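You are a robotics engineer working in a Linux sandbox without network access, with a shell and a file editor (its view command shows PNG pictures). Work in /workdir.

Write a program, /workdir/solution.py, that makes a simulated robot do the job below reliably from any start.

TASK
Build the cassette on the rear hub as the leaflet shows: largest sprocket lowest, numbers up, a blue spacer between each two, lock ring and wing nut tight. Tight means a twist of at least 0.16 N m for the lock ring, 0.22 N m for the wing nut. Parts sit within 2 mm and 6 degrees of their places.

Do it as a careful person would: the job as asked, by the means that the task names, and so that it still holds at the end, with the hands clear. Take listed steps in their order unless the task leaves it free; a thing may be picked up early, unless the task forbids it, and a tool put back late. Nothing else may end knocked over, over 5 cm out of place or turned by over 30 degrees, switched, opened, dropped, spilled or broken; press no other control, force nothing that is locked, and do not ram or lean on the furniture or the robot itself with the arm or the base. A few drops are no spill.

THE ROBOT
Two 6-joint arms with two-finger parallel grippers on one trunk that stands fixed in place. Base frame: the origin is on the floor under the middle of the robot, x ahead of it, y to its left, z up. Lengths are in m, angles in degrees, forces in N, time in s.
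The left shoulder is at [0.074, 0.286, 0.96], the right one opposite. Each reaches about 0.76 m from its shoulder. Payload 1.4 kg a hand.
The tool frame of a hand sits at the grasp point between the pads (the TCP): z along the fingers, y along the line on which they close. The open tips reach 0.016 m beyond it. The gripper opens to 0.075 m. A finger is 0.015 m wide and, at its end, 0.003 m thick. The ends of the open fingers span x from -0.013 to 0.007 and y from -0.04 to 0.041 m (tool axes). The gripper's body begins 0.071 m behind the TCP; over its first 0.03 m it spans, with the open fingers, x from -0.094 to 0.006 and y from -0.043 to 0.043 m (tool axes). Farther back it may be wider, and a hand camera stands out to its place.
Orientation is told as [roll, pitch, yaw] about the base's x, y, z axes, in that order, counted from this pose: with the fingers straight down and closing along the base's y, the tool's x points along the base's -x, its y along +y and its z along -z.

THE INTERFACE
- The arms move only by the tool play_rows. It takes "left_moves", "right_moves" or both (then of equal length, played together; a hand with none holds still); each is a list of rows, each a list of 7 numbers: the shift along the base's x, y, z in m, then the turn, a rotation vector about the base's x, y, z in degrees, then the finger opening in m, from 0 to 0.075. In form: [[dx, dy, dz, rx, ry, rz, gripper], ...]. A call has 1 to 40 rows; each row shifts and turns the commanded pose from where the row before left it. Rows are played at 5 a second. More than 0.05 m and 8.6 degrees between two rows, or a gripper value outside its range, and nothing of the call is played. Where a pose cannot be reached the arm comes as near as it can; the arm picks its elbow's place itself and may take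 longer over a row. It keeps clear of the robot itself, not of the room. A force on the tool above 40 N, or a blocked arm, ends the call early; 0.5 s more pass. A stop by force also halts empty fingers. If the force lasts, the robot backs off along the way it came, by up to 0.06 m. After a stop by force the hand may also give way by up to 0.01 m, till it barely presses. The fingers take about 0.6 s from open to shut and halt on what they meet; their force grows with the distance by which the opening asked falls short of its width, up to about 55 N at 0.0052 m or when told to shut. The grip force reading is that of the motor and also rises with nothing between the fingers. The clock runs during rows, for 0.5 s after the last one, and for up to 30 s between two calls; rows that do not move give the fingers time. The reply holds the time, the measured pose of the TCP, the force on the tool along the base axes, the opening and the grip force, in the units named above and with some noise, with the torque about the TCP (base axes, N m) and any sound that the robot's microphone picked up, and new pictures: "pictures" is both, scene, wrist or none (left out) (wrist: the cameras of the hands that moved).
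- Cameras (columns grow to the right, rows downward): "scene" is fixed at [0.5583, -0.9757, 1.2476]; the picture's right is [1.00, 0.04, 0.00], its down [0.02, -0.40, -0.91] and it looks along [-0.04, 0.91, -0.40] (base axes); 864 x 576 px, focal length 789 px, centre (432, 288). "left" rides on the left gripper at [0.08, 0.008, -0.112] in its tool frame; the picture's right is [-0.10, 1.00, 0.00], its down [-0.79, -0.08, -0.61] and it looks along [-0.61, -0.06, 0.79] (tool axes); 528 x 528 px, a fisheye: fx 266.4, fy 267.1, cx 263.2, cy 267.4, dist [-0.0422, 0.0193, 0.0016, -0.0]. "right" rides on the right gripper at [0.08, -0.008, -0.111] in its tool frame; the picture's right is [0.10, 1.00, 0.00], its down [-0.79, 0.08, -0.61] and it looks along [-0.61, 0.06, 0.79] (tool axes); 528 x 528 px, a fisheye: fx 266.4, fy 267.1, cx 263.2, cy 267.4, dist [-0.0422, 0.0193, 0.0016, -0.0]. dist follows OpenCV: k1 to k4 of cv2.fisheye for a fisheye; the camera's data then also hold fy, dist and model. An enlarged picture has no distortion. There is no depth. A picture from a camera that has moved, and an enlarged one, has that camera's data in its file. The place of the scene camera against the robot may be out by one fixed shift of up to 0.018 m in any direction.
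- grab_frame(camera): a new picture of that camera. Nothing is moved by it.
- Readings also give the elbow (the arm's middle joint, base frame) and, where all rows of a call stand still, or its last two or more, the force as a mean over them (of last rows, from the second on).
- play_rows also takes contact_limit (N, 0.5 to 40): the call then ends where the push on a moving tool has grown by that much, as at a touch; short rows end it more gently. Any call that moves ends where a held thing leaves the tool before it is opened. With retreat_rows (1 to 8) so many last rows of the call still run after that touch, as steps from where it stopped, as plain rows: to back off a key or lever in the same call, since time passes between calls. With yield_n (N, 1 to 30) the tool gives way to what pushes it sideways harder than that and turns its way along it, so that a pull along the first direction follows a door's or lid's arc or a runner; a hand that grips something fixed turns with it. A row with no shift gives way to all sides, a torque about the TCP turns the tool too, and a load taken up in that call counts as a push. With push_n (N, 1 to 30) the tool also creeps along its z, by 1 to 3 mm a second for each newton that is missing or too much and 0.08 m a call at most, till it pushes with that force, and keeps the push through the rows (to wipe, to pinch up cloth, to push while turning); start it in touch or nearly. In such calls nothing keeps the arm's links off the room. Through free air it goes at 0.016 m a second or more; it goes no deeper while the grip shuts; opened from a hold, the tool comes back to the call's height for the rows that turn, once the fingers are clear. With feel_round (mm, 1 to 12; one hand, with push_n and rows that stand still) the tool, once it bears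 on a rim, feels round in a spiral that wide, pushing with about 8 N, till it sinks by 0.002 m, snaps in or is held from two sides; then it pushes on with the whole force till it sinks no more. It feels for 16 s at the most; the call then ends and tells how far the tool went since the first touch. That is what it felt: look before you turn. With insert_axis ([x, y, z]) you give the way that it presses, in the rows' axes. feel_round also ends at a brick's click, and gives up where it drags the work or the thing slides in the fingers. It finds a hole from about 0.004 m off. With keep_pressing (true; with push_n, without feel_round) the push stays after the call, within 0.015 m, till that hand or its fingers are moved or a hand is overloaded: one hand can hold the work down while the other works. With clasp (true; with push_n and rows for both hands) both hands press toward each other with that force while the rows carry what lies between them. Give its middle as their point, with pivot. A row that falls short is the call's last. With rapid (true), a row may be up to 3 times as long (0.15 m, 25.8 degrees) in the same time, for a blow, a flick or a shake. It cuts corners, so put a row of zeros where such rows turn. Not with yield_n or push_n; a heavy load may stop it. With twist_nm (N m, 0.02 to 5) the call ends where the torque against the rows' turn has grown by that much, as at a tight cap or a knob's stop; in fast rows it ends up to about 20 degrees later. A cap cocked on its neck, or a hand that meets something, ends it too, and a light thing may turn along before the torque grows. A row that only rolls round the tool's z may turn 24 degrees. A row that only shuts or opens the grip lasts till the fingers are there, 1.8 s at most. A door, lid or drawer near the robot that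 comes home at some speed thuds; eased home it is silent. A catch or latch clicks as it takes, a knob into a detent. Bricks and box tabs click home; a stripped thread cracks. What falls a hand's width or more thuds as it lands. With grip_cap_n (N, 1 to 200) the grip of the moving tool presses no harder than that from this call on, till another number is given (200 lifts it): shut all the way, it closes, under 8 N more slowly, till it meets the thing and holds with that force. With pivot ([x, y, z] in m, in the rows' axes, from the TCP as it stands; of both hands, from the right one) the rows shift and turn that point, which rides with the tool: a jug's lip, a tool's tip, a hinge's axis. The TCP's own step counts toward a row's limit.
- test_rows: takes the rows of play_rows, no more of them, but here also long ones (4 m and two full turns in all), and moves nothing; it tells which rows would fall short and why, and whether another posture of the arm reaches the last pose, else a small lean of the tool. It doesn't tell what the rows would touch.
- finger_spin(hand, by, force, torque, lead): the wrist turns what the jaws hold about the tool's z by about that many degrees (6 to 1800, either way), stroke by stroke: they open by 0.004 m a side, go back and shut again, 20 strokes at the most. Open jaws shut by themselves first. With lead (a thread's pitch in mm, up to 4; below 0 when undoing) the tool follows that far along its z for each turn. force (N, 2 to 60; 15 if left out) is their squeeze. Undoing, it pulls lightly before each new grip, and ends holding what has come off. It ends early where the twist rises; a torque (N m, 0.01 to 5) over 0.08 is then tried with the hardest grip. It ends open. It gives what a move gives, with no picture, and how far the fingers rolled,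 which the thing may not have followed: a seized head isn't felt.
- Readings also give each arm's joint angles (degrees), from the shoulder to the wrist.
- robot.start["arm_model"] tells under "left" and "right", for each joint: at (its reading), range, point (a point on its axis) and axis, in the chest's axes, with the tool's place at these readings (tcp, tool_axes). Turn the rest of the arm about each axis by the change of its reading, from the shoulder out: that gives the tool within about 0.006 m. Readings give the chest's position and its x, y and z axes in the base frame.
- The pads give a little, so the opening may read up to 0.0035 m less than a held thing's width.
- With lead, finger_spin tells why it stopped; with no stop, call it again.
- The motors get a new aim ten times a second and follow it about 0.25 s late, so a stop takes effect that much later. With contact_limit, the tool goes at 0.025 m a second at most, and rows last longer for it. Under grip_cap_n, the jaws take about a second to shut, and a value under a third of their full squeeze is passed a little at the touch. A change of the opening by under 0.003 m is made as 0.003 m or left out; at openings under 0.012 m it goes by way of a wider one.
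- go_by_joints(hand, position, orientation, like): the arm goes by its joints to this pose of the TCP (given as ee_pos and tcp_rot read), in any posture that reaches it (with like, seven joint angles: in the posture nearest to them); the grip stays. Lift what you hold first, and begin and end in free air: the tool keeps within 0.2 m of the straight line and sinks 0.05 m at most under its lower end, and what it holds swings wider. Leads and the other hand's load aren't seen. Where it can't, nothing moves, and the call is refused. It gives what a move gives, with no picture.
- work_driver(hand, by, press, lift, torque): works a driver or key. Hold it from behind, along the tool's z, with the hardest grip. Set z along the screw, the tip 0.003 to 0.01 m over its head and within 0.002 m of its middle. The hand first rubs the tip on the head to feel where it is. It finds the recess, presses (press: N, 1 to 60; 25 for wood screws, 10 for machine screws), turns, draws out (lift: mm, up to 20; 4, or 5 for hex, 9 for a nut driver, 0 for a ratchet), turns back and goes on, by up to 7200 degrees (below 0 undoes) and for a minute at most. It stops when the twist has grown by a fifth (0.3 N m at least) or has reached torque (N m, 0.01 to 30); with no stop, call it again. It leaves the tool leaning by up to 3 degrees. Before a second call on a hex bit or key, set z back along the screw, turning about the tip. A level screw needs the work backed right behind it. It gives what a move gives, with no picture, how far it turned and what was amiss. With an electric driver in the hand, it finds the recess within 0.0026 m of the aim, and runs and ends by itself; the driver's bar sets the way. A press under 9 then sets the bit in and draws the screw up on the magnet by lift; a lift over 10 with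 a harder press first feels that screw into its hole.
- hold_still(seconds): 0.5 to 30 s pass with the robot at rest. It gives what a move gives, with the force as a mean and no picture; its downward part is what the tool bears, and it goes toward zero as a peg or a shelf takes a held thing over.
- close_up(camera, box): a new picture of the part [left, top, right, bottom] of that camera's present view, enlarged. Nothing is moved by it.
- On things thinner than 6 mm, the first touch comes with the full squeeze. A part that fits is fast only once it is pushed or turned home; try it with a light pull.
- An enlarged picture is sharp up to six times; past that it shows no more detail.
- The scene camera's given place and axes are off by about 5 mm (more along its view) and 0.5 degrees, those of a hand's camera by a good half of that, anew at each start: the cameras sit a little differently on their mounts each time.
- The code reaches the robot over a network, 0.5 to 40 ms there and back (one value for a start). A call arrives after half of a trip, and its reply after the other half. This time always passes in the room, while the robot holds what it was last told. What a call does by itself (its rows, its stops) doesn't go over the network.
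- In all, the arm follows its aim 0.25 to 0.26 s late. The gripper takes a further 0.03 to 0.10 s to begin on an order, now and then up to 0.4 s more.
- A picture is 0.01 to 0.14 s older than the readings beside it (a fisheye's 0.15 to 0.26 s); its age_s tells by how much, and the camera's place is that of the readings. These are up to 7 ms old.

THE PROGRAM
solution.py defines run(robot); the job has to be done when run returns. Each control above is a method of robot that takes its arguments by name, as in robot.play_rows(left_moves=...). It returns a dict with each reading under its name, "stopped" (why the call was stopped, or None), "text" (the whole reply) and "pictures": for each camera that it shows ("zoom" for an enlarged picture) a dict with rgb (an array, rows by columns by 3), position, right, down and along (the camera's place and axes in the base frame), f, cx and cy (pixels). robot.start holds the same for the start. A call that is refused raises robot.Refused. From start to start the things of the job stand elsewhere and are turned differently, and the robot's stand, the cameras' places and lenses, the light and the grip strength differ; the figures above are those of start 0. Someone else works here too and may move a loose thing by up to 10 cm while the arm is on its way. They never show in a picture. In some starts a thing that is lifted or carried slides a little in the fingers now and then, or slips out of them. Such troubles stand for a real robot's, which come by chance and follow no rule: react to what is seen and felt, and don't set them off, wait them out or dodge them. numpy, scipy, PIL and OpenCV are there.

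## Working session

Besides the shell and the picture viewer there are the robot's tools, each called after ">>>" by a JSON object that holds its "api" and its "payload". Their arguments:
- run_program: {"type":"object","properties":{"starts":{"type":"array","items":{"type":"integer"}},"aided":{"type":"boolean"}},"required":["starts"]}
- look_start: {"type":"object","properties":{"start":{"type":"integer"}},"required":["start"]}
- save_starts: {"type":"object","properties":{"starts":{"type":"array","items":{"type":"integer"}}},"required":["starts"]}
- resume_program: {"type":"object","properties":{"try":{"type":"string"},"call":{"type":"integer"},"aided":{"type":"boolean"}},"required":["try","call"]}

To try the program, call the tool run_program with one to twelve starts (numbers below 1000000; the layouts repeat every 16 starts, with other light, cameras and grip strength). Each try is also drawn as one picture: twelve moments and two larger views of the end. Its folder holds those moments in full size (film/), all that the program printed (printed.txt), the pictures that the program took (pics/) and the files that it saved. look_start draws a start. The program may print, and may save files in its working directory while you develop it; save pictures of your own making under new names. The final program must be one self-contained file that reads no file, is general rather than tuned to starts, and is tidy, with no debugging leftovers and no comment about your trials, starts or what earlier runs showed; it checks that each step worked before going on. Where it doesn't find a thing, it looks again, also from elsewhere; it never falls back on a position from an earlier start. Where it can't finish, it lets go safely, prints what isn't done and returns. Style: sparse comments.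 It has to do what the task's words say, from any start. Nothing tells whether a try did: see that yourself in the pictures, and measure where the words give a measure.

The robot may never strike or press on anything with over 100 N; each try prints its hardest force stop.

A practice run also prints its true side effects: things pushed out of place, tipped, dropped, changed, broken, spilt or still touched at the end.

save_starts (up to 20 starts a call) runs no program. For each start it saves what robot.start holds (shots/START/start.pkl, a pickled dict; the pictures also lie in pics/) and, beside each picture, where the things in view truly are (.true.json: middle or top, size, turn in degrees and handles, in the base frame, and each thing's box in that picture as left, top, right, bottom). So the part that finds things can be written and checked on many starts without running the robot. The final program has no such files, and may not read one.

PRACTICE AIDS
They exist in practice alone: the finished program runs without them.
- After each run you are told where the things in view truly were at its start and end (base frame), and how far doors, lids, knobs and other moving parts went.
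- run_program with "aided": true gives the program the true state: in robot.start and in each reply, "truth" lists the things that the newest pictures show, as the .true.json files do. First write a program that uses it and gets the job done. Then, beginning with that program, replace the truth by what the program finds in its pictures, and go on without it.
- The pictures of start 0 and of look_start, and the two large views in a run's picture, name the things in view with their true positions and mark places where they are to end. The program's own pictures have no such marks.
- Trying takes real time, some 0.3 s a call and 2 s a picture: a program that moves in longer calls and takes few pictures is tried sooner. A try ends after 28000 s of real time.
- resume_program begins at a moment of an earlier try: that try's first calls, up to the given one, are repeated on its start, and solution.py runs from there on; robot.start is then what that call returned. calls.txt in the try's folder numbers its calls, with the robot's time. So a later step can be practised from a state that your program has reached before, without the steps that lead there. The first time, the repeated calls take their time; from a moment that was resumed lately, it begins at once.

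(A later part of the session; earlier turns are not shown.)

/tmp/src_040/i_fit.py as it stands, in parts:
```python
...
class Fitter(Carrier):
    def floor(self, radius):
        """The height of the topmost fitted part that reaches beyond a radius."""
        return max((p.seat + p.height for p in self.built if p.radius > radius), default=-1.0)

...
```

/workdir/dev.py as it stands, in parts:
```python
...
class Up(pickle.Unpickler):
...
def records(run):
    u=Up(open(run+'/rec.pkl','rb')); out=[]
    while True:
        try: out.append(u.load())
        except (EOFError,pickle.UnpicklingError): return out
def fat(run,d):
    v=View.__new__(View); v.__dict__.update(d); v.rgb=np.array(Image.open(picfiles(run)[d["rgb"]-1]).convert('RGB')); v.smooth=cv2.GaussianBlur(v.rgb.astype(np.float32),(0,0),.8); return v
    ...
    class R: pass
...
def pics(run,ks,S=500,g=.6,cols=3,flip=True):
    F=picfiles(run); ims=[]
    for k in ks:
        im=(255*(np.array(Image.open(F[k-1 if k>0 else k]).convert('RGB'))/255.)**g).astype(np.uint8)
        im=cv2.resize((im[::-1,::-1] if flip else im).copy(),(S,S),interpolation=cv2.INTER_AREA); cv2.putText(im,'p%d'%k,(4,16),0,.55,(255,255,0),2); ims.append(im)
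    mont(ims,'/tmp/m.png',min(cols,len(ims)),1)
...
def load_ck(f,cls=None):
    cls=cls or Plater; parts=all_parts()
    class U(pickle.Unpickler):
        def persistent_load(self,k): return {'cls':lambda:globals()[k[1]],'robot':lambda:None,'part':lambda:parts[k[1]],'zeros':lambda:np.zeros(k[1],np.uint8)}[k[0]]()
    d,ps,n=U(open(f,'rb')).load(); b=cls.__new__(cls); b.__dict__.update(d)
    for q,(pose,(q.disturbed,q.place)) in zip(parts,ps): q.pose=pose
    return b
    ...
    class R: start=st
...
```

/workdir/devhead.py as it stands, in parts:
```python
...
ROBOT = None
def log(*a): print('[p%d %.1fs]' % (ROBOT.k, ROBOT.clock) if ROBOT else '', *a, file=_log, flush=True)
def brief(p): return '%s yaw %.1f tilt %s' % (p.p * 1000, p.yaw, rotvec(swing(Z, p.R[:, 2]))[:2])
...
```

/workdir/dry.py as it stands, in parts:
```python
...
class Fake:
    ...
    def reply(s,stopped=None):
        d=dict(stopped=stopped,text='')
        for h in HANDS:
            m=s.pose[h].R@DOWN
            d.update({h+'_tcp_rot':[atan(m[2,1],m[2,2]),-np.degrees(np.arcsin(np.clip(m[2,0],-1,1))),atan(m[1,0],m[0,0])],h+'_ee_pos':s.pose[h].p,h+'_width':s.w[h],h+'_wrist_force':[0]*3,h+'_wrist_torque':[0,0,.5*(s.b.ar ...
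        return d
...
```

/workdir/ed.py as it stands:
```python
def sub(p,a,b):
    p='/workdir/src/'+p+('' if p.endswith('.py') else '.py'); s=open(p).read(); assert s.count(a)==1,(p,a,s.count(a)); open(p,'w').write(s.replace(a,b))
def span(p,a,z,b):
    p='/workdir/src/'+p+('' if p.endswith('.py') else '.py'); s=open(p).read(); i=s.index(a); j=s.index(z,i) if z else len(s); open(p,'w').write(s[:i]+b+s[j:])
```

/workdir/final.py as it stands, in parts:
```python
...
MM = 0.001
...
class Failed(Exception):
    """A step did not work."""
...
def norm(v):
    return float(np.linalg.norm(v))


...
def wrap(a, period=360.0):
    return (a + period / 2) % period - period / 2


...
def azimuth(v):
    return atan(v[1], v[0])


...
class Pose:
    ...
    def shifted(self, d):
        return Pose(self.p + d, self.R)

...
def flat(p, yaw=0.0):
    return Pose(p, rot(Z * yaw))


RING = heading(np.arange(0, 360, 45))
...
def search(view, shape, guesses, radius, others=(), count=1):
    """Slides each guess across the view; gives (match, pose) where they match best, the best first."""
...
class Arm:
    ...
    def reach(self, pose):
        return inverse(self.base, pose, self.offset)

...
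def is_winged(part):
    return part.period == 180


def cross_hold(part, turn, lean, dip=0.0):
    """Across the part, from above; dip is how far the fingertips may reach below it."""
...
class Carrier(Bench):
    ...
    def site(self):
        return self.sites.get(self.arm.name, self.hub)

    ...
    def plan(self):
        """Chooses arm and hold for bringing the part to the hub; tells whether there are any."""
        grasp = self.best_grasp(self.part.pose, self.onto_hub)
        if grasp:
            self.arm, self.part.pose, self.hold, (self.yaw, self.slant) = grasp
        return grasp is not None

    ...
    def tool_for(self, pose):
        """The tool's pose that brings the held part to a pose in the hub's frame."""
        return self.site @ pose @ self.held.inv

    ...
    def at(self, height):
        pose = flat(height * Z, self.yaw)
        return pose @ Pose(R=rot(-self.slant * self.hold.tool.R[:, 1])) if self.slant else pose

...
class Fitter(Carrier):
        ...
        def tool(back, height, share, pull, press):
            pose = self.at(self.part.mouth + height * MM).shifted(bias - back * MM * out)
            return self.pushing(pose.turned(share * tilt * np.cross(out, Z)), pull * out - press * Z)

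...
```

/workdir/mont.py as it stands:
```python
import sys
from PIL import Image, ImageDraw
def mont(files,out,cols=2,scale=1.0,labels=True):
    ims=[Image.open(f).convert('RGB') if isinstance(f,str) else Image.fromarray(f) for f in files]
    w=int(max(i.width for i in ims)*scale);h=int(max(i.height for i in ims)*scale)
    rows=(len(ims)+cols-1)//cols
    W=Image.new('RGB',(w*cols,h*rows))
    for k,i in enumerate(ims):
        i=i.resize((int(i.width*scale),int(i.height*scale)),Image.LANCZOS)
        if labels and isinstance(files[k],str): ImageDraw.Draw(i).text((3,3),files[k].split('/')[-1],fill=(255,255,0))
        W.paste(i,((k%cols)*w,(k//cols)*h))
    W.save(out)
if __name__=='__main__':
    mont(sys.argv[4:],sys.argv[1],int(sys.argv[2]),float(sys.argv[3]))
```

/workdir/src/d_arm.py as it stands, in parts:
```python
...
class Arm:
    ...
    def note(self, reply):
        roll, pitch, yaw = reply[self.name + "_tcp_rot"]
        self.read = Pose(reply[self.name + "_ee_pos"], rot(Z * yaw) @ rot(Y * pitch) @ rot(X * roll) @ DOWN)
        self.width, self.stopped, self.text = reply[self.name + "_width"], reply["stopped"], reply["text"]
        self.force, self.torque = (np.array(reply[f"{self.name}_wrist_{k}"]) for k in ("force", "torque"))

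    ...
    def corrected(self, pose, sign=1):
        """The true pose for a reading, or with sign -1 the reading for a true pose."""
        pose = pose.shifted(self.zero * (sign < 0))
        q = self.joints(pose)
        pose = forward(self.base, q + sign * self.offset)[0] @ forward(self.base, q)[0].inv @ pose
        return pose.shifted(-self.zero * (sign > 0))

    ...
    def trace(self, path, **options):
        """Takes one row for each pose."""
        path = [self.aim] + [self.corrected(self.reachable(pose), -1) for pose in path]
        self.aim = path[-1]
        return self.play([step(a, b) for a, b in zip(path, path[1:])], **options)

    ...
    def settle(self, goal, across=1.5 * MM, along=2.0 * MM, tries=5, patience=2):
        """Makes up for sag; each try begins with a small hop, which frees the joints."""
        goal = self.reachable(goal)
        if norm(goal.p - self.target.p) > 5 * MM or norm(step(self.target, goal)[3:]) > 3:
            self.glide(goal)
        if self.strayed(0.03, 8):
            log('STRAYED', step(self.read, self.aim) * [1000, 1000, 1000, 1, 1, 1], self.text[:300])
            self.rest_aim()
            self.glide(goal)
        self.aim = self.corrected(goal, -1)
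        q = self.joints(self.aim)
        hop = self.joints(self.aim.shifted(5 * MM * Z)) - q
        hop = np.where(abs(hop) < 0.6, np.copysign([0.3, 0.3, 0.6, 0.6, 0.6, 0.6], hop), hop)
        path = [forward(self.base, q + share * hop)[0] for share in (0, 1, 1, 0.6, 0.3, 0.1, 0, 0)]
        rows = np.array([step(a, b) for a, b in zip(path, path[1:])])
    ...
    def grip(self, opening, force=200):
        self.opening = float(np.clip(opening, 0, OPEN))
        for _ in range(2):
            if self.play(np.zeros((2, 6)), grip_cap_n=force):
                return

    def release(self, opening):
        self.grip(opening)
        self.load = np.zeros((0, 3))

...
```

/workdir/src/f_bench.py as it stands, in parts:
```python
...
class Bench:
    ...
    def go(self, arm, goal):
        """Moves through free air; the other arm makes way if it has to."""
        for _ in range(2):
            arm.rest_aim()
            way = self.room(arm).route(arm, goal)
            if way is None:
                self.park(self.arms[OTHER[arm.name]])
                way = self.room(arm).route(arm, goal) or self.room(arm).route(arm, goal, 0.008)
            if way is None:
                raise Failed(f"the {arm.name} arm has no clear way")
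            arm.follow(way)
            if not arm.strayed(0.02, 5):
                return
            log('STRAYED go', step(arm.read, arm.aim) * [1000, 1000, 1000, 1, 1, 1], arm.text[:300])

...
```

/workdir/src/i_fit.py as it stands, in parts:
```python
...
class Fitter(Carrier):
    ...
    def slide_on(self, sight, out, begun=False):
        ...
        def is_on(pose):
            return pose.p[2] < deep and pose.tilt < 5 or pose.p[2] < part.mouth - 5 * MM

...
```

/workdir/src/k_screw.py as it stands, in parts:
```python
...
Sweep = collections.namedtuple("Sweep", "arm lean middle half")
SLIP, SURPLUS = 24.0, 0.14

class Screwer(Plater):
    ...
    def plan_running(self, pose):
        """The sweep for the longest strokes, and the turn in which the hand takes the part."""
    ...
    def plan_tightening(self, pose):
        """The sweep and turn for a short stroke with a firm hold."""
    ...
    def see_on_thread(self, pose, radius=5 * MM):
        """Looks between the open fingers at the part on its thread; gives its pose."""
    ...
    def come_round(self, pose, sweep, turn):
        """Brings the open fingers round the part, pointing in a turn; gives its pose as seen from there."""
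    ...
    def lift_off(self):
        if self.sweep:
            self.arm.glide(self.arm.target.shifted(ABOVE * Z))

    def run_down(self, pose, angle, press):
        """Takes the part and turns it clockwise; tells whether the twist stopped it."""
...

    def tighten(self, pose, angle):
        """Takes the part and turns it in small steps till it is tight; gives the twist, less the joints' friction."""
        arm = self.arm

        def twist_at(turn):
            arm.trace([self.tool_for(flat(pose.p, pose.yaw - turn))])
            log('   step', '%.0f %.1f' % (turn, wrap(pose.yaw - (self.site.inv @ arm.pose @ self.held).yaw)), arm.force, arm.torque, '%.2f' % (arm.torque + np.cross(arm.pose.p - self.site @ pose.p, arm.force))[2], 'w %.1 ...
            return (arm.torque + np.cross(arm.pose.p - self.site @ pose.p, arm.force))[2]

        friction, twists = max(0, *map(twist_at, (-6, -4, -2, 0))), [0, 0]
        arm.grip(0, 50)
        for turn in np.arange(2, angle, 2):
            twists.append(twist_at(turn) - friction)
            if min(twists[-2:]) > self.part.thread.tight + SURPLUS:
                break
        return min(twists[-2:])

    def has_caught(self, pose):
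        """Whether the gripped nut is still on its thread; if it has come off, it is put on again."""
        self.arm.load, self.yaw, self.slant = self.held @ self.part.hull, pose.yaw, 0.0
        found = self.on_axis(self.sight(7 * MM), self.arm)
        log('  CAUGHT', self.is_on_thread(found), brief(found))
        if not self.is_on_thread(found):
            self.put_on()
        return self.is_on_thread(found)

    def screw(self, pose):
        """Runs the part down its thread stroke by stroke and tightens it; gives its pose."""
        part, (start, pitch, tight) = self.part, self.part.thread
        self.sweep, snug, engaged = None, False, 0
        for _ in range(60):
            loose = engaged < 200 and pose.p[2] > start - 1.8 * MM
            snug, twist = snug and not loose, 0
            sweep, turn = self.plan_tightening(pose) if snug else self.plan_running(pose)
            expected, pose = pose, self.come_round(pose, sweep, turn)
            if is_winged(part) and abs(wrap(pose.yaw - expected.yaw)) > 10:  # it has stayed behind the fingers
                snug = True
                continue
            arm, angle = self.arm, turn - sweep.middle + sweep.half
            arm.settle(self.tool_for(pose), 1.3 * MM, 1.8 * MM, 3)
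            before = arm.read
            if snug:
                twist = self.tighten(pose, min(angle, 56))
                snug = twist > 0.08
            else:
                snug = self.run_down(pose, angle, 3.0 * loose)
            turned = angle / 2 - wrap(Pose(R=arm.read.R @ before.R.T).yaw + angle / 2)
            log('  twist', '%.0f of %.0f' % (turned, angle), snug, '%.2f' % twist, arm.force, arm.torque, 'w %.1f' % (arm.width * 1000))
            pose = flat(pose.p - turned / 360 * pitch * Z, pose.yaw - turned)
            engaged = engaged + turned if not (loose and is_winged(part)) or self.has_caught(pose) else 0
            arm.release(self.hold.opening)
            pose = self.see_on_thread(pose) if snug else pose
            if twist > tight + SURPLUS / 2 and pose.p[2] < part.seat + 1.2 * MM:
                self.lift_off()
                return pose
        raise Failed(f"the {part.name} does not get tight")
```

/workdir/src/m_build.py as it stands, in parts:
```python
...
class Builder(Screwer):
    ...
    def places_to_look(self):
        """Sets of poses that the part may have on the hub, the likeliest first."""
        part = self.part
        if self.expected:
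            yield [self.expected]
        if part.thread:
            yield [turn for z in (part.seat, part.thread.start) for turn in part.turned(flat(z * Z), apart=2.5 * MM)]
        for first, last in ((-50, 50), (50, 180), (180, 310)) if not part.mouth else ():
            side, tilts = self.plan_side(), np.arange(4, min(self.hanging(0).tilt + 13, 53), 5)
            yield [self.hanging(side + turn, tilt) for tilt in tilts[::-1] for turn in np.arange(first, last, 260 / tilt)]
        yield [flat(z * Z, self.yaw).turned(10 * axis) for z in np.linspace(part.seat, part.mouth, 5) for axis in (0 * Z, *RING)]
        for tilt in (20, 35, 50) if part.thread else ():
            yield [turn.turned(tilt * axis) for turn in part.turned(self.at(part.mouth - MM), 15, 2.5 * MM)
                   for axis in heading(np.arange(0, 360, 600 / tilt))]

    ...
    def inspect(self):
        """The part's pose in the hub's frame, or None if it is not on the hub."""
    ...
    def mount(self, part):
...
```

View /tmp/m.png

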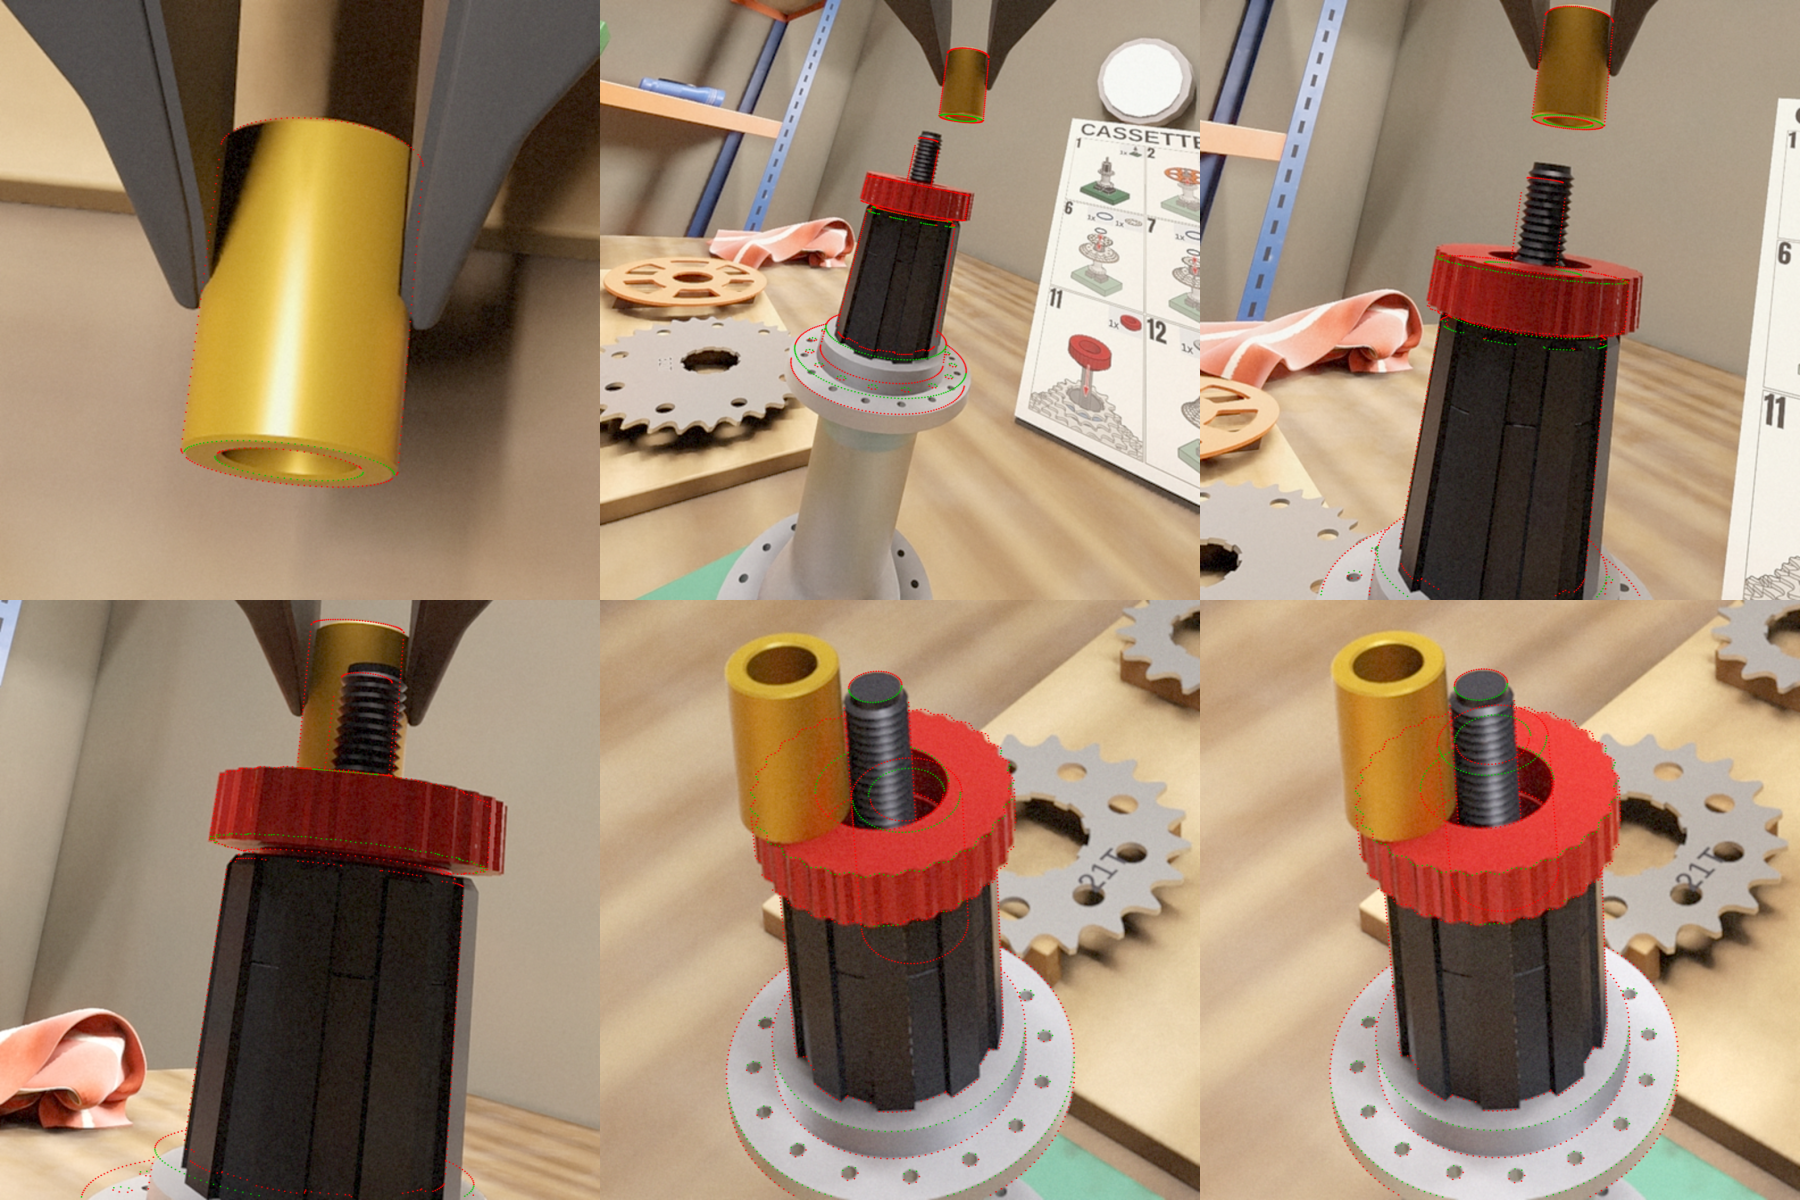

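```bash
cd /workdir && python3 - <<'E'
exec(open('/workdir/ed.py').read())
sub('k_screw.py','SLIP, SURPLUS = 24.0, 0.14','SLIP = 24.0')
span('k_screw.py','    def tighten(self','    def has_caught','''    def tighten(self, pose, angle, wanted):
        """Takes the part and turns it in small steps up to a twist; gives the twists, less the joints' friction."""
        arm = self.arm

        def moment_at(turn):
            arm.trace([self.tool_for(flat(pose.p, pose.yaw - turn))], grip_cap_n=50)
            log('   step', '%.0f %.1f' % (turn, wrap(pose.yaw - (self.site.inv @ arm.pose @ self.held).yaw)), arm.force, arm.torque, '%.2f' % (arm.torque + np.cross(arm.pose.p - self.site @ pose.p, arm.force))[2], 'w %.1f' % (arm.width * 1000))
            return (arm.torque + np.cross(arm.pose.p - self.site @ pose.p, arm.force))[2]

        friction = np.mean([abs(moment_at(turn)) for turn in (-6, -4, -2, 0)])
        arm.grip(0, 50)
        width, moments, twists = arm.width, [friction], [0]
        for turn in np.arange(2, angle, 2):
            moments.append(moment_at(turn))
            if arm.stopped or is_winged(self.part) and arm.width < width - MM:  # the pads slide off the wings
                break
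            twists.append(np.mean(moments[-2:]) - friction)
            if twists[-1] > wanted:
                break
        return twists

''')
span('k_screw.py','    def screw(self, pose):','','''    def screw(self, pose):
        """Runs the part down its thread stroke by stroke and tightens it; gives its pose."""
        part, (start, pitch, tight) = self.part, self.part.thread
        self.sweep, snug, engaged, surplus = None, False, 0, 0.2
        for _ in range(60):
            loose = engaged < 200 and pose.p[2] > start - 1.8 * MM
            snug = snug and not loose
            sweep, turn = self.plan_tightening(pose) if snug else self.plan_running(pose)
            expected, pose = pose, self.come_round(pose, sweep, turn)
            if is_winged(part) and abs(wrap(pose.yaw - expected.yaw)) > 10:  # it has stayed behind the fingers
                snug = True
                continue
            arm, angle = self.arm, turn - sweep.middle + sweep.half
            arm.settle(self.tool_for(pose), 1.3 * MM, 1.8 * MM, 3)
            before, is_tight = arm.read, False
            if snug:
                twists = self.tighten(pose, min(angle, 56), tight + surplus)
                snug, is_tight = max(twists) > 0.12, twists[-1] > tight + surplus
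                surplus = max(surplus - 0.03 * snug, 0.1)
            else:
                snug = self.run_down(pose, angle, 3.0 * loose)
            turned = angle / 2 - wrap(Pose(R=arm.read.R @ before.R.T).yaw + angle / 2)
            log('  twist', '%.0f of %.0f' % (turned, angle), snug, '%.2f' % (twists[-1] if is_tight else 0), arm.force, arm.torque, 'w %.1f' % (arm.width * 1000))
            pose = flat(pose.p - turned / 360 * pitch * Z, pose.yaw - turned)
            engaged = 0 if loose and is_winged(part) and not self.has_caught(pose) else engaged + turned
            arm.release(self.hold.opening)
            pose = self.see_on_thread(pose) if snug else pose
            if is_tight and pose.p[2] < part.seat + 1.2 * MM:
                self.lift_off()
                return pose
        raise Failed(f"the {part.name} does not get tight")
''')
sub('i_fit.py','''            return pose.p[2] < deep and pose.tilt < 5 or pose.p[2] < part.mouth - 5 * MM''','''            return norm(pose.p[:2]) < 0.01 and (pose.p[2] < deep and pose.tilt < 5 or pose.p[2] < part.mouth - 5 * MM)''')
sub('m_build.py','''        for tilt in (20, 35, 50) if part.thread else ():''','''        if part.radius < 0.015:
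            yield [flat(0.015 * way + self.floor(0.015) * Z, self.yaw) for way in RING]
        for tilt in (20, 35, 50) if part.thread else ():''')
sub('d_arm.py','''        self.width, self.stopped, self.text = reply[self.name + "_width"], reply["stopped"], reply["text"]''','''        self.width, self.stopped = reply[self.name + "_width"], reply["stopped"]''')
sub('d_arm.py',"self.text[:300]","last_text()")
sub('f_bench.py',"arm.text[:300]","last_text()")
E
cat >> devhead.py <<'E'
def last_text(): return ROBOT.last['text'][:300]
E
echo "def last_text(): return ''" >> dev.py
grep -h " at \[" runs/04[5-9]*/log.txt | python3 -c "
import sys,re,numpy as np
A=np.array([[float(x) for x in re.search(r'at \[(.*?)\]',l).group(1).split()] for l in sys.stdin])
B=A[(A[:,2]<-2)|((A[:,2]>15)&(A[:,2]<26.5))]; print(len(B),np.sort(np.hypot(*B[:,:2].T))[-15:])"
cat > /tmp/f.py <<'E'
import dev
from dev import *
def test(run,ck,k,idx,yaw):
    b=load_ck(glob.glob(run+'/ck_*_%s.pkl'%ck)[0],Builder); b.part=b.parts[idx]; b.yaw=yaw; b.slant=0; b.expected=b.at(b.part.seat)
    r=[r for r in records(run) if r['tag']=='locate' and r['views'][0]['rgb']==k]; v=fat(run,r[0]['views'][0])
    e=b.arms['left']; e.close_up=lambda *a:v; b.watch=lambda:r[-1]['guess'][0]; b.arms['right'].rest=lambda:None
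    e.read=e.corrected(v.pose@e.mount.inv,-1); b.arms['right'].read=b.arms['right'].read.shifted(.2*Z)
    t=time.time(); f=b.inspect(); print('->',f and brief(f),time.time()-t)
test('runs/049_start465','p14',286,14,130)
test('runs/050_start481','p17',131,17,220)
E
timeout 500 python3 - < /tmp/f.py
```

```text
643 [ 8.61206712  8.61805082  8.63951966  8.68936131  8.69055234  8.77068982
  8.84878523  8.89595976  8.95864387  9.04655183  9.14136204  9.15299405
  9.28336685  9.39246507 10.42148262]
  eye 0.53 0.53 [ 1.61 -0.04 -8.36] yaw 130.1 tilt [1.13 0.42] hub [ 0.58 -0.39 -0.  ] [ 4.1 -1.   4. ]
  eye 0.59 0.55 [ 5.24  4.52 -7.96] yaw 130.1 tilt [ 3.09 -2.76] hub [ 0.58 -0.39 -0.  ] [ 4.1 -1.   4. ]
  eye 0.79 0.58 [-1.32 -2.55 -2.21] yaw 129.8 tilt [ 8.2  -4.77] hub [ 0.58 -0.39 -0.  ] [ 4.1 -1.   4. ]
-> [-1.32 -2.55 -2.21] yaw 129.8 tilt [ 8.2  -4.77] 3.376566171646118
  eye 0.27 0.68 [ -2.21  -7.22 -11.11] yaw -140.1 tilt [ 1.98 -2.21] hub [-0.    0.49 -0.  ] [ 1.4 -0.5  1.3]
  eye 0.42 0.67 [ -1.14  -3.28 -10.32] yaw -140.1 tilt [ 5.42 -5.37] hub [-0.    0.47 -0.  ] [ 1.4 -0.5  1.3]
  eye 0.88 0.73 [-12.67   6.28  11.21] yaw -140.3 tilt [-1.01  0.54] hub [ 0.01  0.52 -0.  ] [ 1.4 -0.5  1.3]
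-> [-12.67   6.28  11.21] yaw -140.3 tilt [-1.01  0.54] 1.9683504104614258
```

```bash
cd /workdir && awk '/CK .* p19/{f=1} f' runs/049_start466/log.txt | grep -v settle | head -64 | cut -c1-220; grep -B6 -A6 "left the tool" runs/049_start467/log.txt runs/049_start473/log.txt -h | grep -v settle| cut -c1-180
```

```text
[p318 1659.1s] CK 1365 p19
[p318 1659.1s] ===== wing nut left lean 32 yaw 170 slant 0
[p320 1669.6s] close 0.75 [-0.21  0.57  0.44] yaw 0.1 tilt [-0.12 -0.2 ]
[p321 1675.1s] close 0.78 [ 0.06 -1.39 -0.67] yaw 1.4 tilt [-0.35 -0.09]
[p321 1677.3s]   sank True [-0.92  1.77  0.36  0.43  0.34 -1.55]
[p322 1678.0s]   down 0.76 [ 1.16 -1.94 -0.89]
[p322 1681.1s]   w 48.0 of 49.3
[p323 1684.1s]   held 0.86 [-2.12  0.33  0.28] yaw -2.4 tilt [ 0.19 -0.71] w 48.0 corner [-0.13  3.93 10.98]
[p324 1688.9s]   held 0.86 [ 0.05  0.21 -0.02] yaw 1.6 tilt [ 0.26 -0.33] w 48.0 corner [-0.    3.78 10.99]
[p324 1688.9s]   site 0.58 [-0.51 -0.7   1.7 ] yaw -0.6 tilt [-1.24  0.12]
[p324 1688.9s]     at [ 5.68 -0.47 49.61] yaw 172.0 tilt [1.23 0.62] [ 0.7 -0.2  0.9]
[p325 1691.5s]   held 0.86 [-0.04  0.03  0.01] yaw 0.5 tilt [-0.07 -0.13] w 48.0 corner [ 0.09  3.73 10.98]
[p325 1691.5s]   site 0.55 [ 0.17 -0.13 -0.01] yaw 0.1 tilt [-0.35  0.09]
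[p325 1691.5s]     at [ 3.39 -1.09 47.89] yaw 170.6 tilt [1.03 0.13] [-1.3  0.  -0.5]
[p326 1700.9s]   held 0.89 [0.13 0.29 0.25] yaw -0.1 tilt [ 0.06 -0.14] w 48.0 corner [-0.02  3.46 10.73]
[p326 1700.9s]   site 0.53 [ 0.74 -1.14 -0.09] yaw -0.1 tilt [0.   0.19]
[p326 1700.9s]     at [-0.82  3.48 26.68] yaw 169.9 tilt [ 0.87 -0.17] [-1.1  1.   0.4]
[p327 1706.0s]   held 0.87 [-0.03 -0.26 -0.13] yaw 0.1 tilt [ 0.03 -0.02] w 48.0 corner [ 0.02  3.72 10.86]
[p327 1706.0s]   site 0.52 [ 1.03 -0.15  0.07] yaw -0.0 tilt [-0.04 -0.06]
[p327 1706.0s]     at [-0.2   1.88 26.15] yaw 170.1 tilt [ 0.42 -0.23] [-1.6  0.6 -0.5]
[p328 1708.9s]   held 0.88 [-0.01 -0.04 -0.02] yaw -0.3 tilt [-0.03  0.09] w 48.0 corner [-0.01  3.75 10.88]
[p328 1708.9s]   site 0.50 [-0.36  0.1   0.2 ] yaw 0.0 tilt [-0.01  0.06]
[p328 1708.9s]     at [ 0.83  1.6  25.7 ] yaw 169.7 tilt [ 0.54 -0.15] [2.4 0.2 0.3]
[p329 1714.8s]   eye 0.83 0.48 [ 0.34  0.88 24.5 ] yaw 170.7 tilt [0.16 0.44] hub [-0.25 -0.35 -0.  ] [ 0.2  0.5 -0.3]
[p329 1714.8s] SEAT wing nut [-0.14  0.09  6.14] yaw 170.7 tilt [0.16 0.44]
[p329 1714.8s] STROKES left 10 190.0
[p330 1723.1s]   site 0.52 [-0.16  0.1  -2.12] yaw 0.2 tilt [-0.66 -0.36]
[p330 1723.1s]   thread 0.73 [-0.14 -0.42 24.62] yaw 168.5 tilt [2.35 0.58]
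[p331 1727.7s]   site 0.49 [-0.96 -0.09  0.1 ] yaw 0.2 tilt [-0.2  -0.14]
[p331 1727.7s]   thread 0.70 [-0.14 -0.47 24.66] yaw 168.2 tilt [ 2.29 -0.65]
[p331 1746.2s]   twist 185 of 185 None [-12.    2.2   0.7] [ 0.06 -0.04 -0.01] w 17.0
[p332 1747.7s]   held 0.34 [-0.18 -0.18  3.2 ] yaw -2.6 tilt [-1.89 -0.78] w 17.0 corner [-5.21 -0.05  0.16]
[p332 1747.7s] TROUBLE the wing nut is not in the fingers
[p333 1757.4s] FOOT 0.83 [ 0.16  0.92 -0.  ] yaw 0.1 tilt [-0.01 -0.  ]
[p334 1757.4s]   eye 0.49 0.45 [-0.47 -0.73 25.14] yaw 169.1 tilt [-0.59  0.09] hub [-0.1  -0.08 -0.  ] [ 0.2  0.5 -0.3]
[p335 1757.4s]   eye 0.87 0.43 [ 0.73  1.34 23.53] yaw 4.4 tilt [0.03 0.21] hub [-0.1  -0.16 -0.  ] [ 0.2  0.5 -0.3]
[p335 1757.4s] SEAT wing nut [-0.08  0.05  5.57] yaw 4.4 tilt [0.03 0.21]
[p335 1757.4s] STROKES left 10 190.0
[p336 1766.5s]   site 0.48 [ 1.13 -0.21 -0.12] yaw -0.4 tilt [0.19 0.2 ]
[p336 1766.5s]   thread 0.77 [-0.15 -0.49 24.  ] yaw 3.3 tilt [ 1.86 -0.55]
[p337 1773.8s]   site 0.50 [0.59 0.61 1.3 ] yaw -0.3 tilt [-0.12  0.18]
[p337 1773.8s]   thread 0.81 [ 0.07 -0.   23.62] yaw 3.2 tilt [ 1.67 -0.53]
[p337 1789.7s]   twist 110 of 110 None [11.8 -2.1  4.8] [-0.01  0.22 -0.04] w 48.0
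[p338 1791.1s]   held 0.76 [-0.12 -0.24  3.82] yaw 0.6 tilt [0.19 0.26] w 48.0 corner [ 0.03 -5.12  8.98]
[p338 1791.1s]   site 0.46 [ 0.95  0.1  -0.68] yaw -0.9 tilt [ 0.16 -0.15]
[p338 1791.1s]     at [-0.04 -0.61 24.2 ] yaw -105.3 tilt [ 1.7  -0.36] [ 2.6 -1.5  1.8]
[p338 1791.1s]   CAUGHT True [-0.19 -0.56 24.38] yaw -105.3 tilt [ 1.7  -0.36]
[p339 1800.8s]   site 0.42 [-2.86 -0.45  0.04] yaw 1.2 tilt [-0.16 -0.13]
[p339 1800.8s]   thread 0.85 [-0.21 -0.5  24.01] yaw -105.6 tilt [2.04 0.52]
[p339 1813.5s]   twist 166 of 180 None [ 3.  -0.5  4.6] [0.09 0.12 0.05] w 48.0
[p340 1814.2s]   held 0.79 [ 0.44 -0.62  1.34] yaw 2.8 tilt [ 0.4 -1.6] w 48.0 corner [ 0.17  6.09 11.4 ]
[p340 1814.2s]   site 0.48 [ 3.29  0.47 -0.5 ] yaw -0.6 tilt [0.47 0.12]
[p340 1814.2s]     at [-0.16 -0.55 23.88] yaw 89.5 tilt [ 1.65 -0.66] [ 2.5 -0.1  4.5]
[p340 1814.2s]   CAUGHT True [-0.07 -0.56 23.78] yaw 89.5 tilt [ 1.65 -0.66]
[p341 1821.8s]   site 0.50 [-3.01 -0.64  1.76] yaw 0.3 tilt [-0.06 -0.15]
[p341 1821.8s]   thread 0.76 [-0.02 -0.   22.93] yaw 89.3 tilt [1.28 0.23]
[p341 1821.8s] STRAYED [  6.13   3.28  12.58   1.69   0.32 -11.02] clock: 1821.8
left_ee_pos: [0.4843, 0.1958, 0.919]
left_tcp_rot: [0.1, -6.2, 8.0]
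left_wrist_force: [4.5, -0.8, 0.8]
left_mean force: [3.28, -1.2, 0.82]
left_wrist_torque: [-0.02, 0.01, -0.03]
left_width: 0.0732
left_gripper_force: 0.1
[p174 739.9s] close 0.92 [0.15 0.08 0.2 ] yaw -0.0 tilt [0.01 0.02]
[p174 743.0s]   sank True [-1.23 -1.31 -0.73 -0.36  0.45 -0.12]
[p175 743.7s]   down 0.88 [ 1.92 -0.6  -0.69]
[p175 745.6s]   w 25.1 of 28.0
[p175 747.6s] TRUTH twenty-one tooth sprocket [589.   0. 762.] -93.0
[p175 747.6s]    STOPPED play_rows stopped in row 5 (right hand): the held thing left the tool; the commanded pose is now the measured one
[p175 747.6s] TROUBLE stopped in row 5 (right hand): the held thing left the tool; the commanded pose is now the measured one
[p175 750.3s] NOT ON HUB
[p180 753.9s] ===== 21-tooth sprocket right lean 52 yaw 120.0 slant 0
[p182 767.2s] close 0.92 [-0.05  0.47  0.12] yaw 0.1 tilt [ 0.08 -0.01]
--
[p173 697.0s] close 0.92 [0.99 0.39 0.04] yaw -0.1 tilt [-0.   -0.04]
[p173 700.8s]   sank True [-0.35  1.33 -0.43  0.13 -0.08  0.19]
[p174 701.5s]   down 0.92 [0.14 1.2  0.27]
[p174 703.4s]   w 25.0 of 28.0
[p174 705.3s] TRUTH twenty-one tooth sprocket [572. -35. 762.] -87.0
[p174 705.3s]    STOPPED play_rows stopped in row 5 (right hand): the held thing left the tool; the commanded pose is now the measured one
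[p174 705.3s] TROUBLE stopped in row 5 (right hand): the held thing left the tool; the commanded pose is now the measured one
[p174 707.9s] NOT ON HUB
[p179 711.3s] ===== 21-tooth sprocket right lean 44 yaw 120.0 slant 0
[p181 727.0s] close 0.92 [-0.43  0.14 -0.07] yaw 0.0 tilt [ 0.   -0.01]
[p182 731.4s] close 0.91 [ 0.03  0.23 -0.09] yaw 0.0 tilt [-0.    0.01]
[p182 734.4s]   sank True [-0.76 -0.03  0.62 -0.2   0.3  -0.24]
--
[p241 1084.3s] close 0.94 [ 0.21 -0.23  0.14] yaw -0.0 tilt [-0.01 -0.01]
[p241 1087.3s]   sank True [ 0.03  0.17  0.24 -0.05  0.19  0.12]
[p242 1088.0s]   down 0.93 [-0.18 -0.02 -0.41]
[p242 1089.4s]   w 66.8 of 68.5
[p242 1091.5s] TRUTH sixteen tooth sprocket [ 585. -153.  762.] -87.0
[p242 1091.5s]    STOPPED play_rows stopped in row 5 (right hand): the held thing left the tool; the commanded pose is now the measured one
[p242 1091.5s] TROUBLE stopped in row 5 (right hand): the held thing left the tool; the commanded pose is now the measured one
[p242 1094.2s] NOT ON HUB
[p247 1097.6s] ===== 16-tooth sprocket right lean 48 yaw 80.0 slant 0
[p249 1110.7s] close 0.90 [-0.62  0.21 -0.22] yaw 0.0 tilt [ 0.04 -0.06]
```

```bash
cd /workdir && cat > /tmp/f.py <<'E'
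import dev
from dev import *
for run,ck,idx,pose in (('runs/049_start465','p14',14,flat(np.array([-1.32,-2.55,-2.21])*MM,130).turned(np.array([8.2,-4.77,0]))),('runs/049_start467','p17',17,flat(np.array([-12.67,6.28,11.21])*MM,130)),('runs/049_start467','p18',18,flat(np.array([-12.67,6.28,11.21])*MM,130))):
    b=load_ck(glob.glob(run+'/ck_*_%s.pkl'%ck)[0],Builder); b.part=b.parts[idx]; b.part.pose=b.hub@pose; b.part.disturbed=True; b.tried=[]
    print(b.plan(), b.arm.name, np.degrees(np.arccos(-b.hold.tool.R[2, 2])))
E
timeout 500 python3 - < /tmp/f.py
```

```text
True left 36.00000000000001
True left 27.999999999999996
True left 24.000000000000004
```

```bash
cd /workdir && grep -h -A9 STRAYED runs/049_*/log.txt runs/050_*/log.txt | cut -c1-200 | grep -E "STRAYED|joint|tcp_rot|short" | head -30; grep -c STRAYED runs/049_*/log.txt runs/050_*/log.txt | grep -v ":0"; grep -E "twist" runs/049_start466/log.txt | cut -c1-140; grep -n -i -E "short|reach" runs/049_start466/calls.txt | head; sed -n 1410,1416p runs/049_start466/calls.txt | cut -c1-300
```

```text
[p341 1821.8s] STRAYED [  6.13   3.28  12.58   1.69   0.32 -11.02] clock: 1821.8
left_tcp_rot: [0.1, -6.2, 8.0]
left_joint angles: [12.6, 43.5, 0.0, 57.8, 73.0, 92.3, 20.6]
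[p345 1922.2s] STRAYED [ -0.76  -7.94   5.08   8.07  -1.72 108.23] clock: 1922.2
left_tcp_rot: [-3.6, -10.1, -107.5]
left_joint angles: [13.7, 44.4, 0.0, 52.4, 87.5, 80.2, -94.5]
[p348 1996.8s] STRAYED [  5.35  -3.67  -1.    -0.08   0.97 -15.83] clock: 1996.8
left_tcp_rot: [1.9, -6.6, 16.5]
left_joint angles: [11.5, 43.5, 0.0, 55.3, 76.3, 94.8, 28.0
[p70 122.5s] STRAYED [ 23.48   5.7  -26.25  -0.2    0.13  -0.21] clock: 122.5
left_tcp_rot: [1.1, -34.2, -37.3]
left_joint angles: [11.3, 20.7, 0.0, 76.7, 50.8, 76.8, -21.9]
[p74 138.1s] STRAYED [ 21.52   6.07 -23.19  -0.62  -0.14   0.1 ] clock: 138.1
left_tcp_rot: [1.1, -34.2, -37.3]
left_joint angles: [11.3, 20.6, 0.0, 76.7, 50.8, 76.7, -21.9]
[p78 152.4s] STRAYED [ 24.01   7.64 -22.15   0.46   0.23   0.21] clock: 152.4
left_tcp_rot: [1.1, -34.2, -37.3]
left_joint angles: [11.3, 20.6, 0.0, 76.7, 50.8, 76.7, -21.9]
[p82 165.1s] STRAYED [ 23.77   5.46 -23.91  -0.11   0.01   0.05] clock: 165.1
left_tcp_rot: [1.1, -34.2, -37.3]
left_joint angles: [11.3, 20.6, 0.0, 76.7, 50.8, 76.7, -21.9]
[p86 178.5s] STRAYED [ 22.98   6.29 -23.13   0.08  -0.18  -0.05] clock: 178.5
left_tcp_rot: [1.1, -34.2, -37.3]
left_joint angles: [11.3, 20.6, 0.0, 76.7, 50.8, 76.7, -21.9]
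[p90 192.1s] STRAYED [ 25.28   5.47 -21.79   0.14  -0.25  -0.41] clock: 192.1
left_tcp_rot: [1.1, -34.2, -37.3]
left_joint angles: [11.3, 20.6, 0.0, 76.7, 50.8, 76.7, -21.9]
[p94 205.6s] STRAYED [ 23.43   6.22 -22.07  -0.02  -0.41   0.05] clock: 205.6
left_tcp_rot: [1.1, -34.2, -37.3]
left_joint angles: [11.3, 20.6, 0.0, 76.7, 50.8, 76.7, -21.9]
runs/049_start466/log.txt:3
runs/049_start470/log.txt:12
[p289 1372.6s]   twist 190 of 190 None [-13.5   3.1   0. ] [ 0.03 -0.27  0.08] w 40.0
[p291 1398.9s]   twist 190 of 190 None [-4.9  1.  -0.3] [0.04 0.05 0.05] w 38.4
[p293 1427.3s]   twist 190 of 190 None [ 0.3  0.5 -0.1] [-0.04 -0.13  0.08] w 38.1
[p294 1448.2s]   twist 189 of 190 None [ 7.2 -1.8  2.6] [ 0.05 -0.21  0.11] w 38.4
[p295 1471.0s]   twist 190 of 190 None [-11.8   2.8   0.5] [-0.07 -0.3   0.1 ] w 38.4
[p296 1490.9s]   twist 190 of 190 None [-3.   0.   0.6] [ 0.13 -0.1   0.06] w 38.4
[p297 1514.2s]   twist 189 of 190 None [ 6.4 -1.2  1.9] [-0.01 -0.01  0.08] w 38.4
[p298 1532.7s]   twist 153 of 190 stopped in row 24 (left hand): the torque grew by the amount asked; the commanded pose is now the measured
[p299 1548.5s]   twist 12 of 100 stopped in row 12 (left hand): the torque grew by the amount asked; the commanded pose is now the measured 
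[p300 1559.8s]   twist 3 of 100 stopped in row 5 (left hand): the torque grew by the amount asked; the commanded pose is now the measured on
[p331 1746.2s]   twist 185 of 185 None [-12.    2.2   0.7] [ 0.06 -0.04 -0.01] w 17.0
[p337 1789.7s]   twist 110 of 110 None [11.8 -2.1  4.8] [-0.01  0.22 -0.04] w 48.0
[p339 1813.5s]   twist 166 of 180 None [ 3.  -0.5  4.6] [0.09 0.12 0.05] w 48.0
[p341 1834.0s]   twist 105 of 105 None [-1.3  0.4  0.2] [ 0.06 -0.09  0.1 ] w 18.0
[p342 1860.4s]   twist 181 of 181 None [-3.9 -0.9 -0.7] [ 0.05 -0.15  0.08] w 18.0
[p343 1888.6s]   twist 182 of 182 None [-7.6 -0.4  0.1] [ 0.08 -0.07  0.08] w 17.0
[p344 1918.5s]   twist 185 of 184 None [-8.4 -3.4 -0.1] [ 0.11 -0.23  0.09] w 3.4
[p345 1942.0s]   twist 107 of 108 None [11.1 -3.5  3.1] [0.12 0.23 0.15] w 48.0
[p346 1966.1s]   twist 181 of 181 None [11.9 -4.6  4.3] [0.01 0.29 0.07] w 48.0
[p347 1989.7s]   twist 163 of 180 None [-5.9 -0.2  0. ] [0.03 0.1  0.1 ] w 48.0
[p348 2011.1s]   twist 108 of 109 None [-3.6  0.5 -0.5] [ 0.04 -0.17  0.07] w 18.3
[p349 2038.9s]   twist 180 of 181 None [12.  -3.2  3.3] [ 0.01 -0.05  0.12] w 18.3
[p350 2061.1s]   twist 181 of 182 None [-4.1  0.3  0.3] [ 0.05 -0.21  0.07] w 18.3
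[p351 2088.1s]   twist 183 of 184 None [ 0.4 -0.4  1. ] [ 0.02 -0.03  0.03] w 17.0
[p352 2106.6s]   twist 39 of 182 stopped in row 7 (left hand): the torque grew by the amount asked; the commanded pose is now the measured o
[p353 2121.1s]   twist 7 of 75 stopped in row 8 (left hand): the torque grew by the amount asked; the commanded pose is now the measured one
[p354 2132.8s]   twist 1 of 90 stopped in row 4 (left hand): the torque grew by the amount asked; the commanded pose is now the measured one
1410 1710.7 s play_rows
1411 1711.8 s play_rows
1412 1713.3 s play_rows
1413 1714.1 s play_rows
1414 1714.8 s play_rows
1415 1714.8 s close_up
1416 1716.7 s play_rows
```

```bash
cd /workdir && grep -E "^\[p34[3-5] " runs/049_start466/log.txt | cut -c1-160; cat > /tmp/g.py <<'E'
from dev import *
b=load_ck(glob.glob('runs/049_start466/ck_*_p20.pkl')[0],Builder); b.part=b.parts[19]; a=b.arms['left']; print(a.offset,b.sites['left'].p-b.hub.p,b.sites['left'].tilt,b.hub.tilt)
for lean in (10,15,20):
  m=azimuth(b.hub.p-a.base)-b.hub.yaw
  for t in (-95,-80,0,80,95):
    print(lean,t,*[(a.reach(s@flat(.024*Z,m+t)@cross_hold(b.part,0,lean).tool)) for s in (b.hub,b.sites['left'])])
pics('runs/049_start466',[332,343,344,345,346,348])
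E
timeout 500 python3 - < /tmp/g.py
```

```text
[p343 1870.5s]   site 0.47 [-0.5  -0.02 -0.33] yaw 0.3 tilt [-0.15 -0.17]
[p343 1870.5s]   thread 0.79 [-0.21 -0.58 22.65] yaw 168.6 tilt [1.59 0.02]
[p343 1872.9s]       settle 0 [ 0.58 -1.68  1.3  -0.06 -0.28  0.32]
[p343 1874.8s]       settle 1 [-0.82 -2.78 -2.1  -0.35  0.69 -0.12]
[p343 1888.6s]   twist 182 of 182 None [-7.6 -0.4  0.1] [ 0.08 -0.07  0.08] w 17.0
[p344 1898.9s]   site 0.44 [ 0.23 -0.14 -0.24] yaw 0.1 tilt [0.08 0.17]
[p344 1898.9s]   thread 0.80 [-0.16 -0.47 22.32] yaw 5.6 tilt [2.13 0.  ]
[p344 1902.4s]       settle 0 [ 0.2  -4.06  2.   -0.26  0.04  0.83]
[p344 1904.3s]       settle 1 [ 0.9  -3.56 -0.3  -0.19  0.44  0.01]
[p344 1918.5s]   twist 185 of 184 None [-8.4 -3.4 -0.1] [ 0.11 -0.23  0.09] w 3.4
[p345 1922.2s]   site 0.45 [2.21 0.41 0.03] yaw -0.9 tilt [0.91 0.06]
[p345 1922.2s]   thread 0.74 [-0.13 -0.39 22.13] yaw -179.0 tilt [ 1.05 -0.19]
[p345 1922.2s] STRAYED [ -0.76  -7.94   5.08   8.07  -1.72 108.23] clock: 1922.2
[p345 1933.4s]       settle 0 [ 0.09 -2.21  2.02 -0.19 -0.24 -0.07]
[p345 1935.3s]       settle 1 [ 0.29 -0.51  0.72 -0.29  0.06  0.12]
[p345 1942.0s]   twist 107 of 108 None [11.1 -3.5  3.1] [0.12 0.23 0.15] w 48.0
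[ 0.    0.    0.   -2.57 -1.2  -1.  ] [-0.  0.  0.] 1.5898752738172863 0.1259447242399482
10 -95 (array([-14.92,  40.22,  59.91,  80.35, -10.05,  93.41]), np.float64(5.078791461033051)) (array([-14.44,  42.34,  56.07,  83.63, -10.59,  93.28]), np.float64(1.799028810273556))
10 -80 (array([-14.89,  40.22,  59.93,  77.71,  -9.86,  78.21]), np.float64(7.7173135774963715)) (array([-14.41,  42.33,  56.1 ,  80.98, -10.39,  78.06]), np.float64(4.444167433578317))
10 0 (array([-13.25,  40.29,  60.06,  69.55,  -0.07,   0.02]), np.float64(13.15028159451688)) (array([-12.78,  42.39,  56.28,  72.82,  -0.53,  -0.21]), np.float64(11.258821840467192))
10 80 (array([-11.61,  40.22,  59.94,  77.7 ,   9.72, -78.15]), np.float64(7.7298324839187575)) (array([-11.16,  42.33,  56.15,  81.01,   9.28, -78.34]), np.float64(4.417748031049188))
10 95 (array([-11.57,  40.22,  59.92,  80.34,   9.91, -93.34]), np.float64(5.0928903608531915)) (array([-11.13,  42.34,  56.13,  83.64,   9.46, -93.51]), np.float64(1.7840140123870056))
15 -95 (array([-12.86,  40.94,  58.61,  81.79, -15.  ,  95.62]), np.float64(3.6368809916077978)) (array([-12.4 ,  43.09,  54.73,  85.08, -15.49,  95.47]), np.float64(0.3510317575648272))
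15 -80 (array([-12.86,  39.15,  61.62,  76.57, -14.85,  80.09]), np.float64(8.860966057510824)) (array([-12.4 ,  41.19,  57.96,  79.74, -15.33,  79.91]), np.float64(5.684964690611638))
15 0 (array([-13.25,  34.1 ,  70.4 ,  60.4 ,  -0.07,   0.01]), np.float64(18.31756207623511)) (array([-12.79,  35.87,  67.19,  63.43,  -0.51,  -0.26]), np.float64(16.71510452775784))
15 80 (array([-13.64,  39.15,  61.63,  76.55,  14.72, -80.02]), np.float64(8.880903012719232)) (array([-13.17,  41.22,  57.89,  79.85,  14.22, -80.19]), np.float64(5.582867121791667))
15 95 (array([-13.64,  40.93,  58.63,  81.77,  14.87, -95.54]), np.float64(3.660200888835179)) (array([-13.17,  43.12,  54.68,  85.15,  14.36, -95.68]), np.float64(0.27375148609496724))
20 -95 (array([-10.81,  41.98,  57.09,  83.54, -19.89,  97.95]), np.float64(1.8879701827982855)) (array([-10.37,  44.17,  53.17,  86.83, -20.33,  97.79]), np.float64(-1.4012622538418342))
20 -80 (array([-10.81,  38.39,  63.11,  75.66, -19.89,  81.99]), np.float64(9.763686981570944)) (array([-10.38,  40.34,  59.62,  78.74, -20.31,  81.78]), np.float64(6.686317519466245))
20 0 (array([-13.25,  28.65,  79.47,  51.76,  -0.07,   0.01]), np.float64(22.856697483235934)) (array([-12.79,  30.21,  76.6 ,  54.67,  -0.49,  -0.31]), np.float64(21.42247339251467))
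20 80 (array([-15.69,  38.37,  63.13,  75.64,  19.75, -81.93]), np.float64(9.791210352638943)) (array([-15.2 ,  40.4 ,  59.45,  78.92,  19.2 , -82.09]), np.float64(6.509740961929454))
20 95 (array([-15.69,  41.96,  57.11,  83.51,  19.76, -97.87]), np.float64(1.9215779637734456)) (array([-15.2 ,  44.22,  53.  ,  86.97,  19.2 , -97.97]), np.float64(-1.5390549671078717))
```

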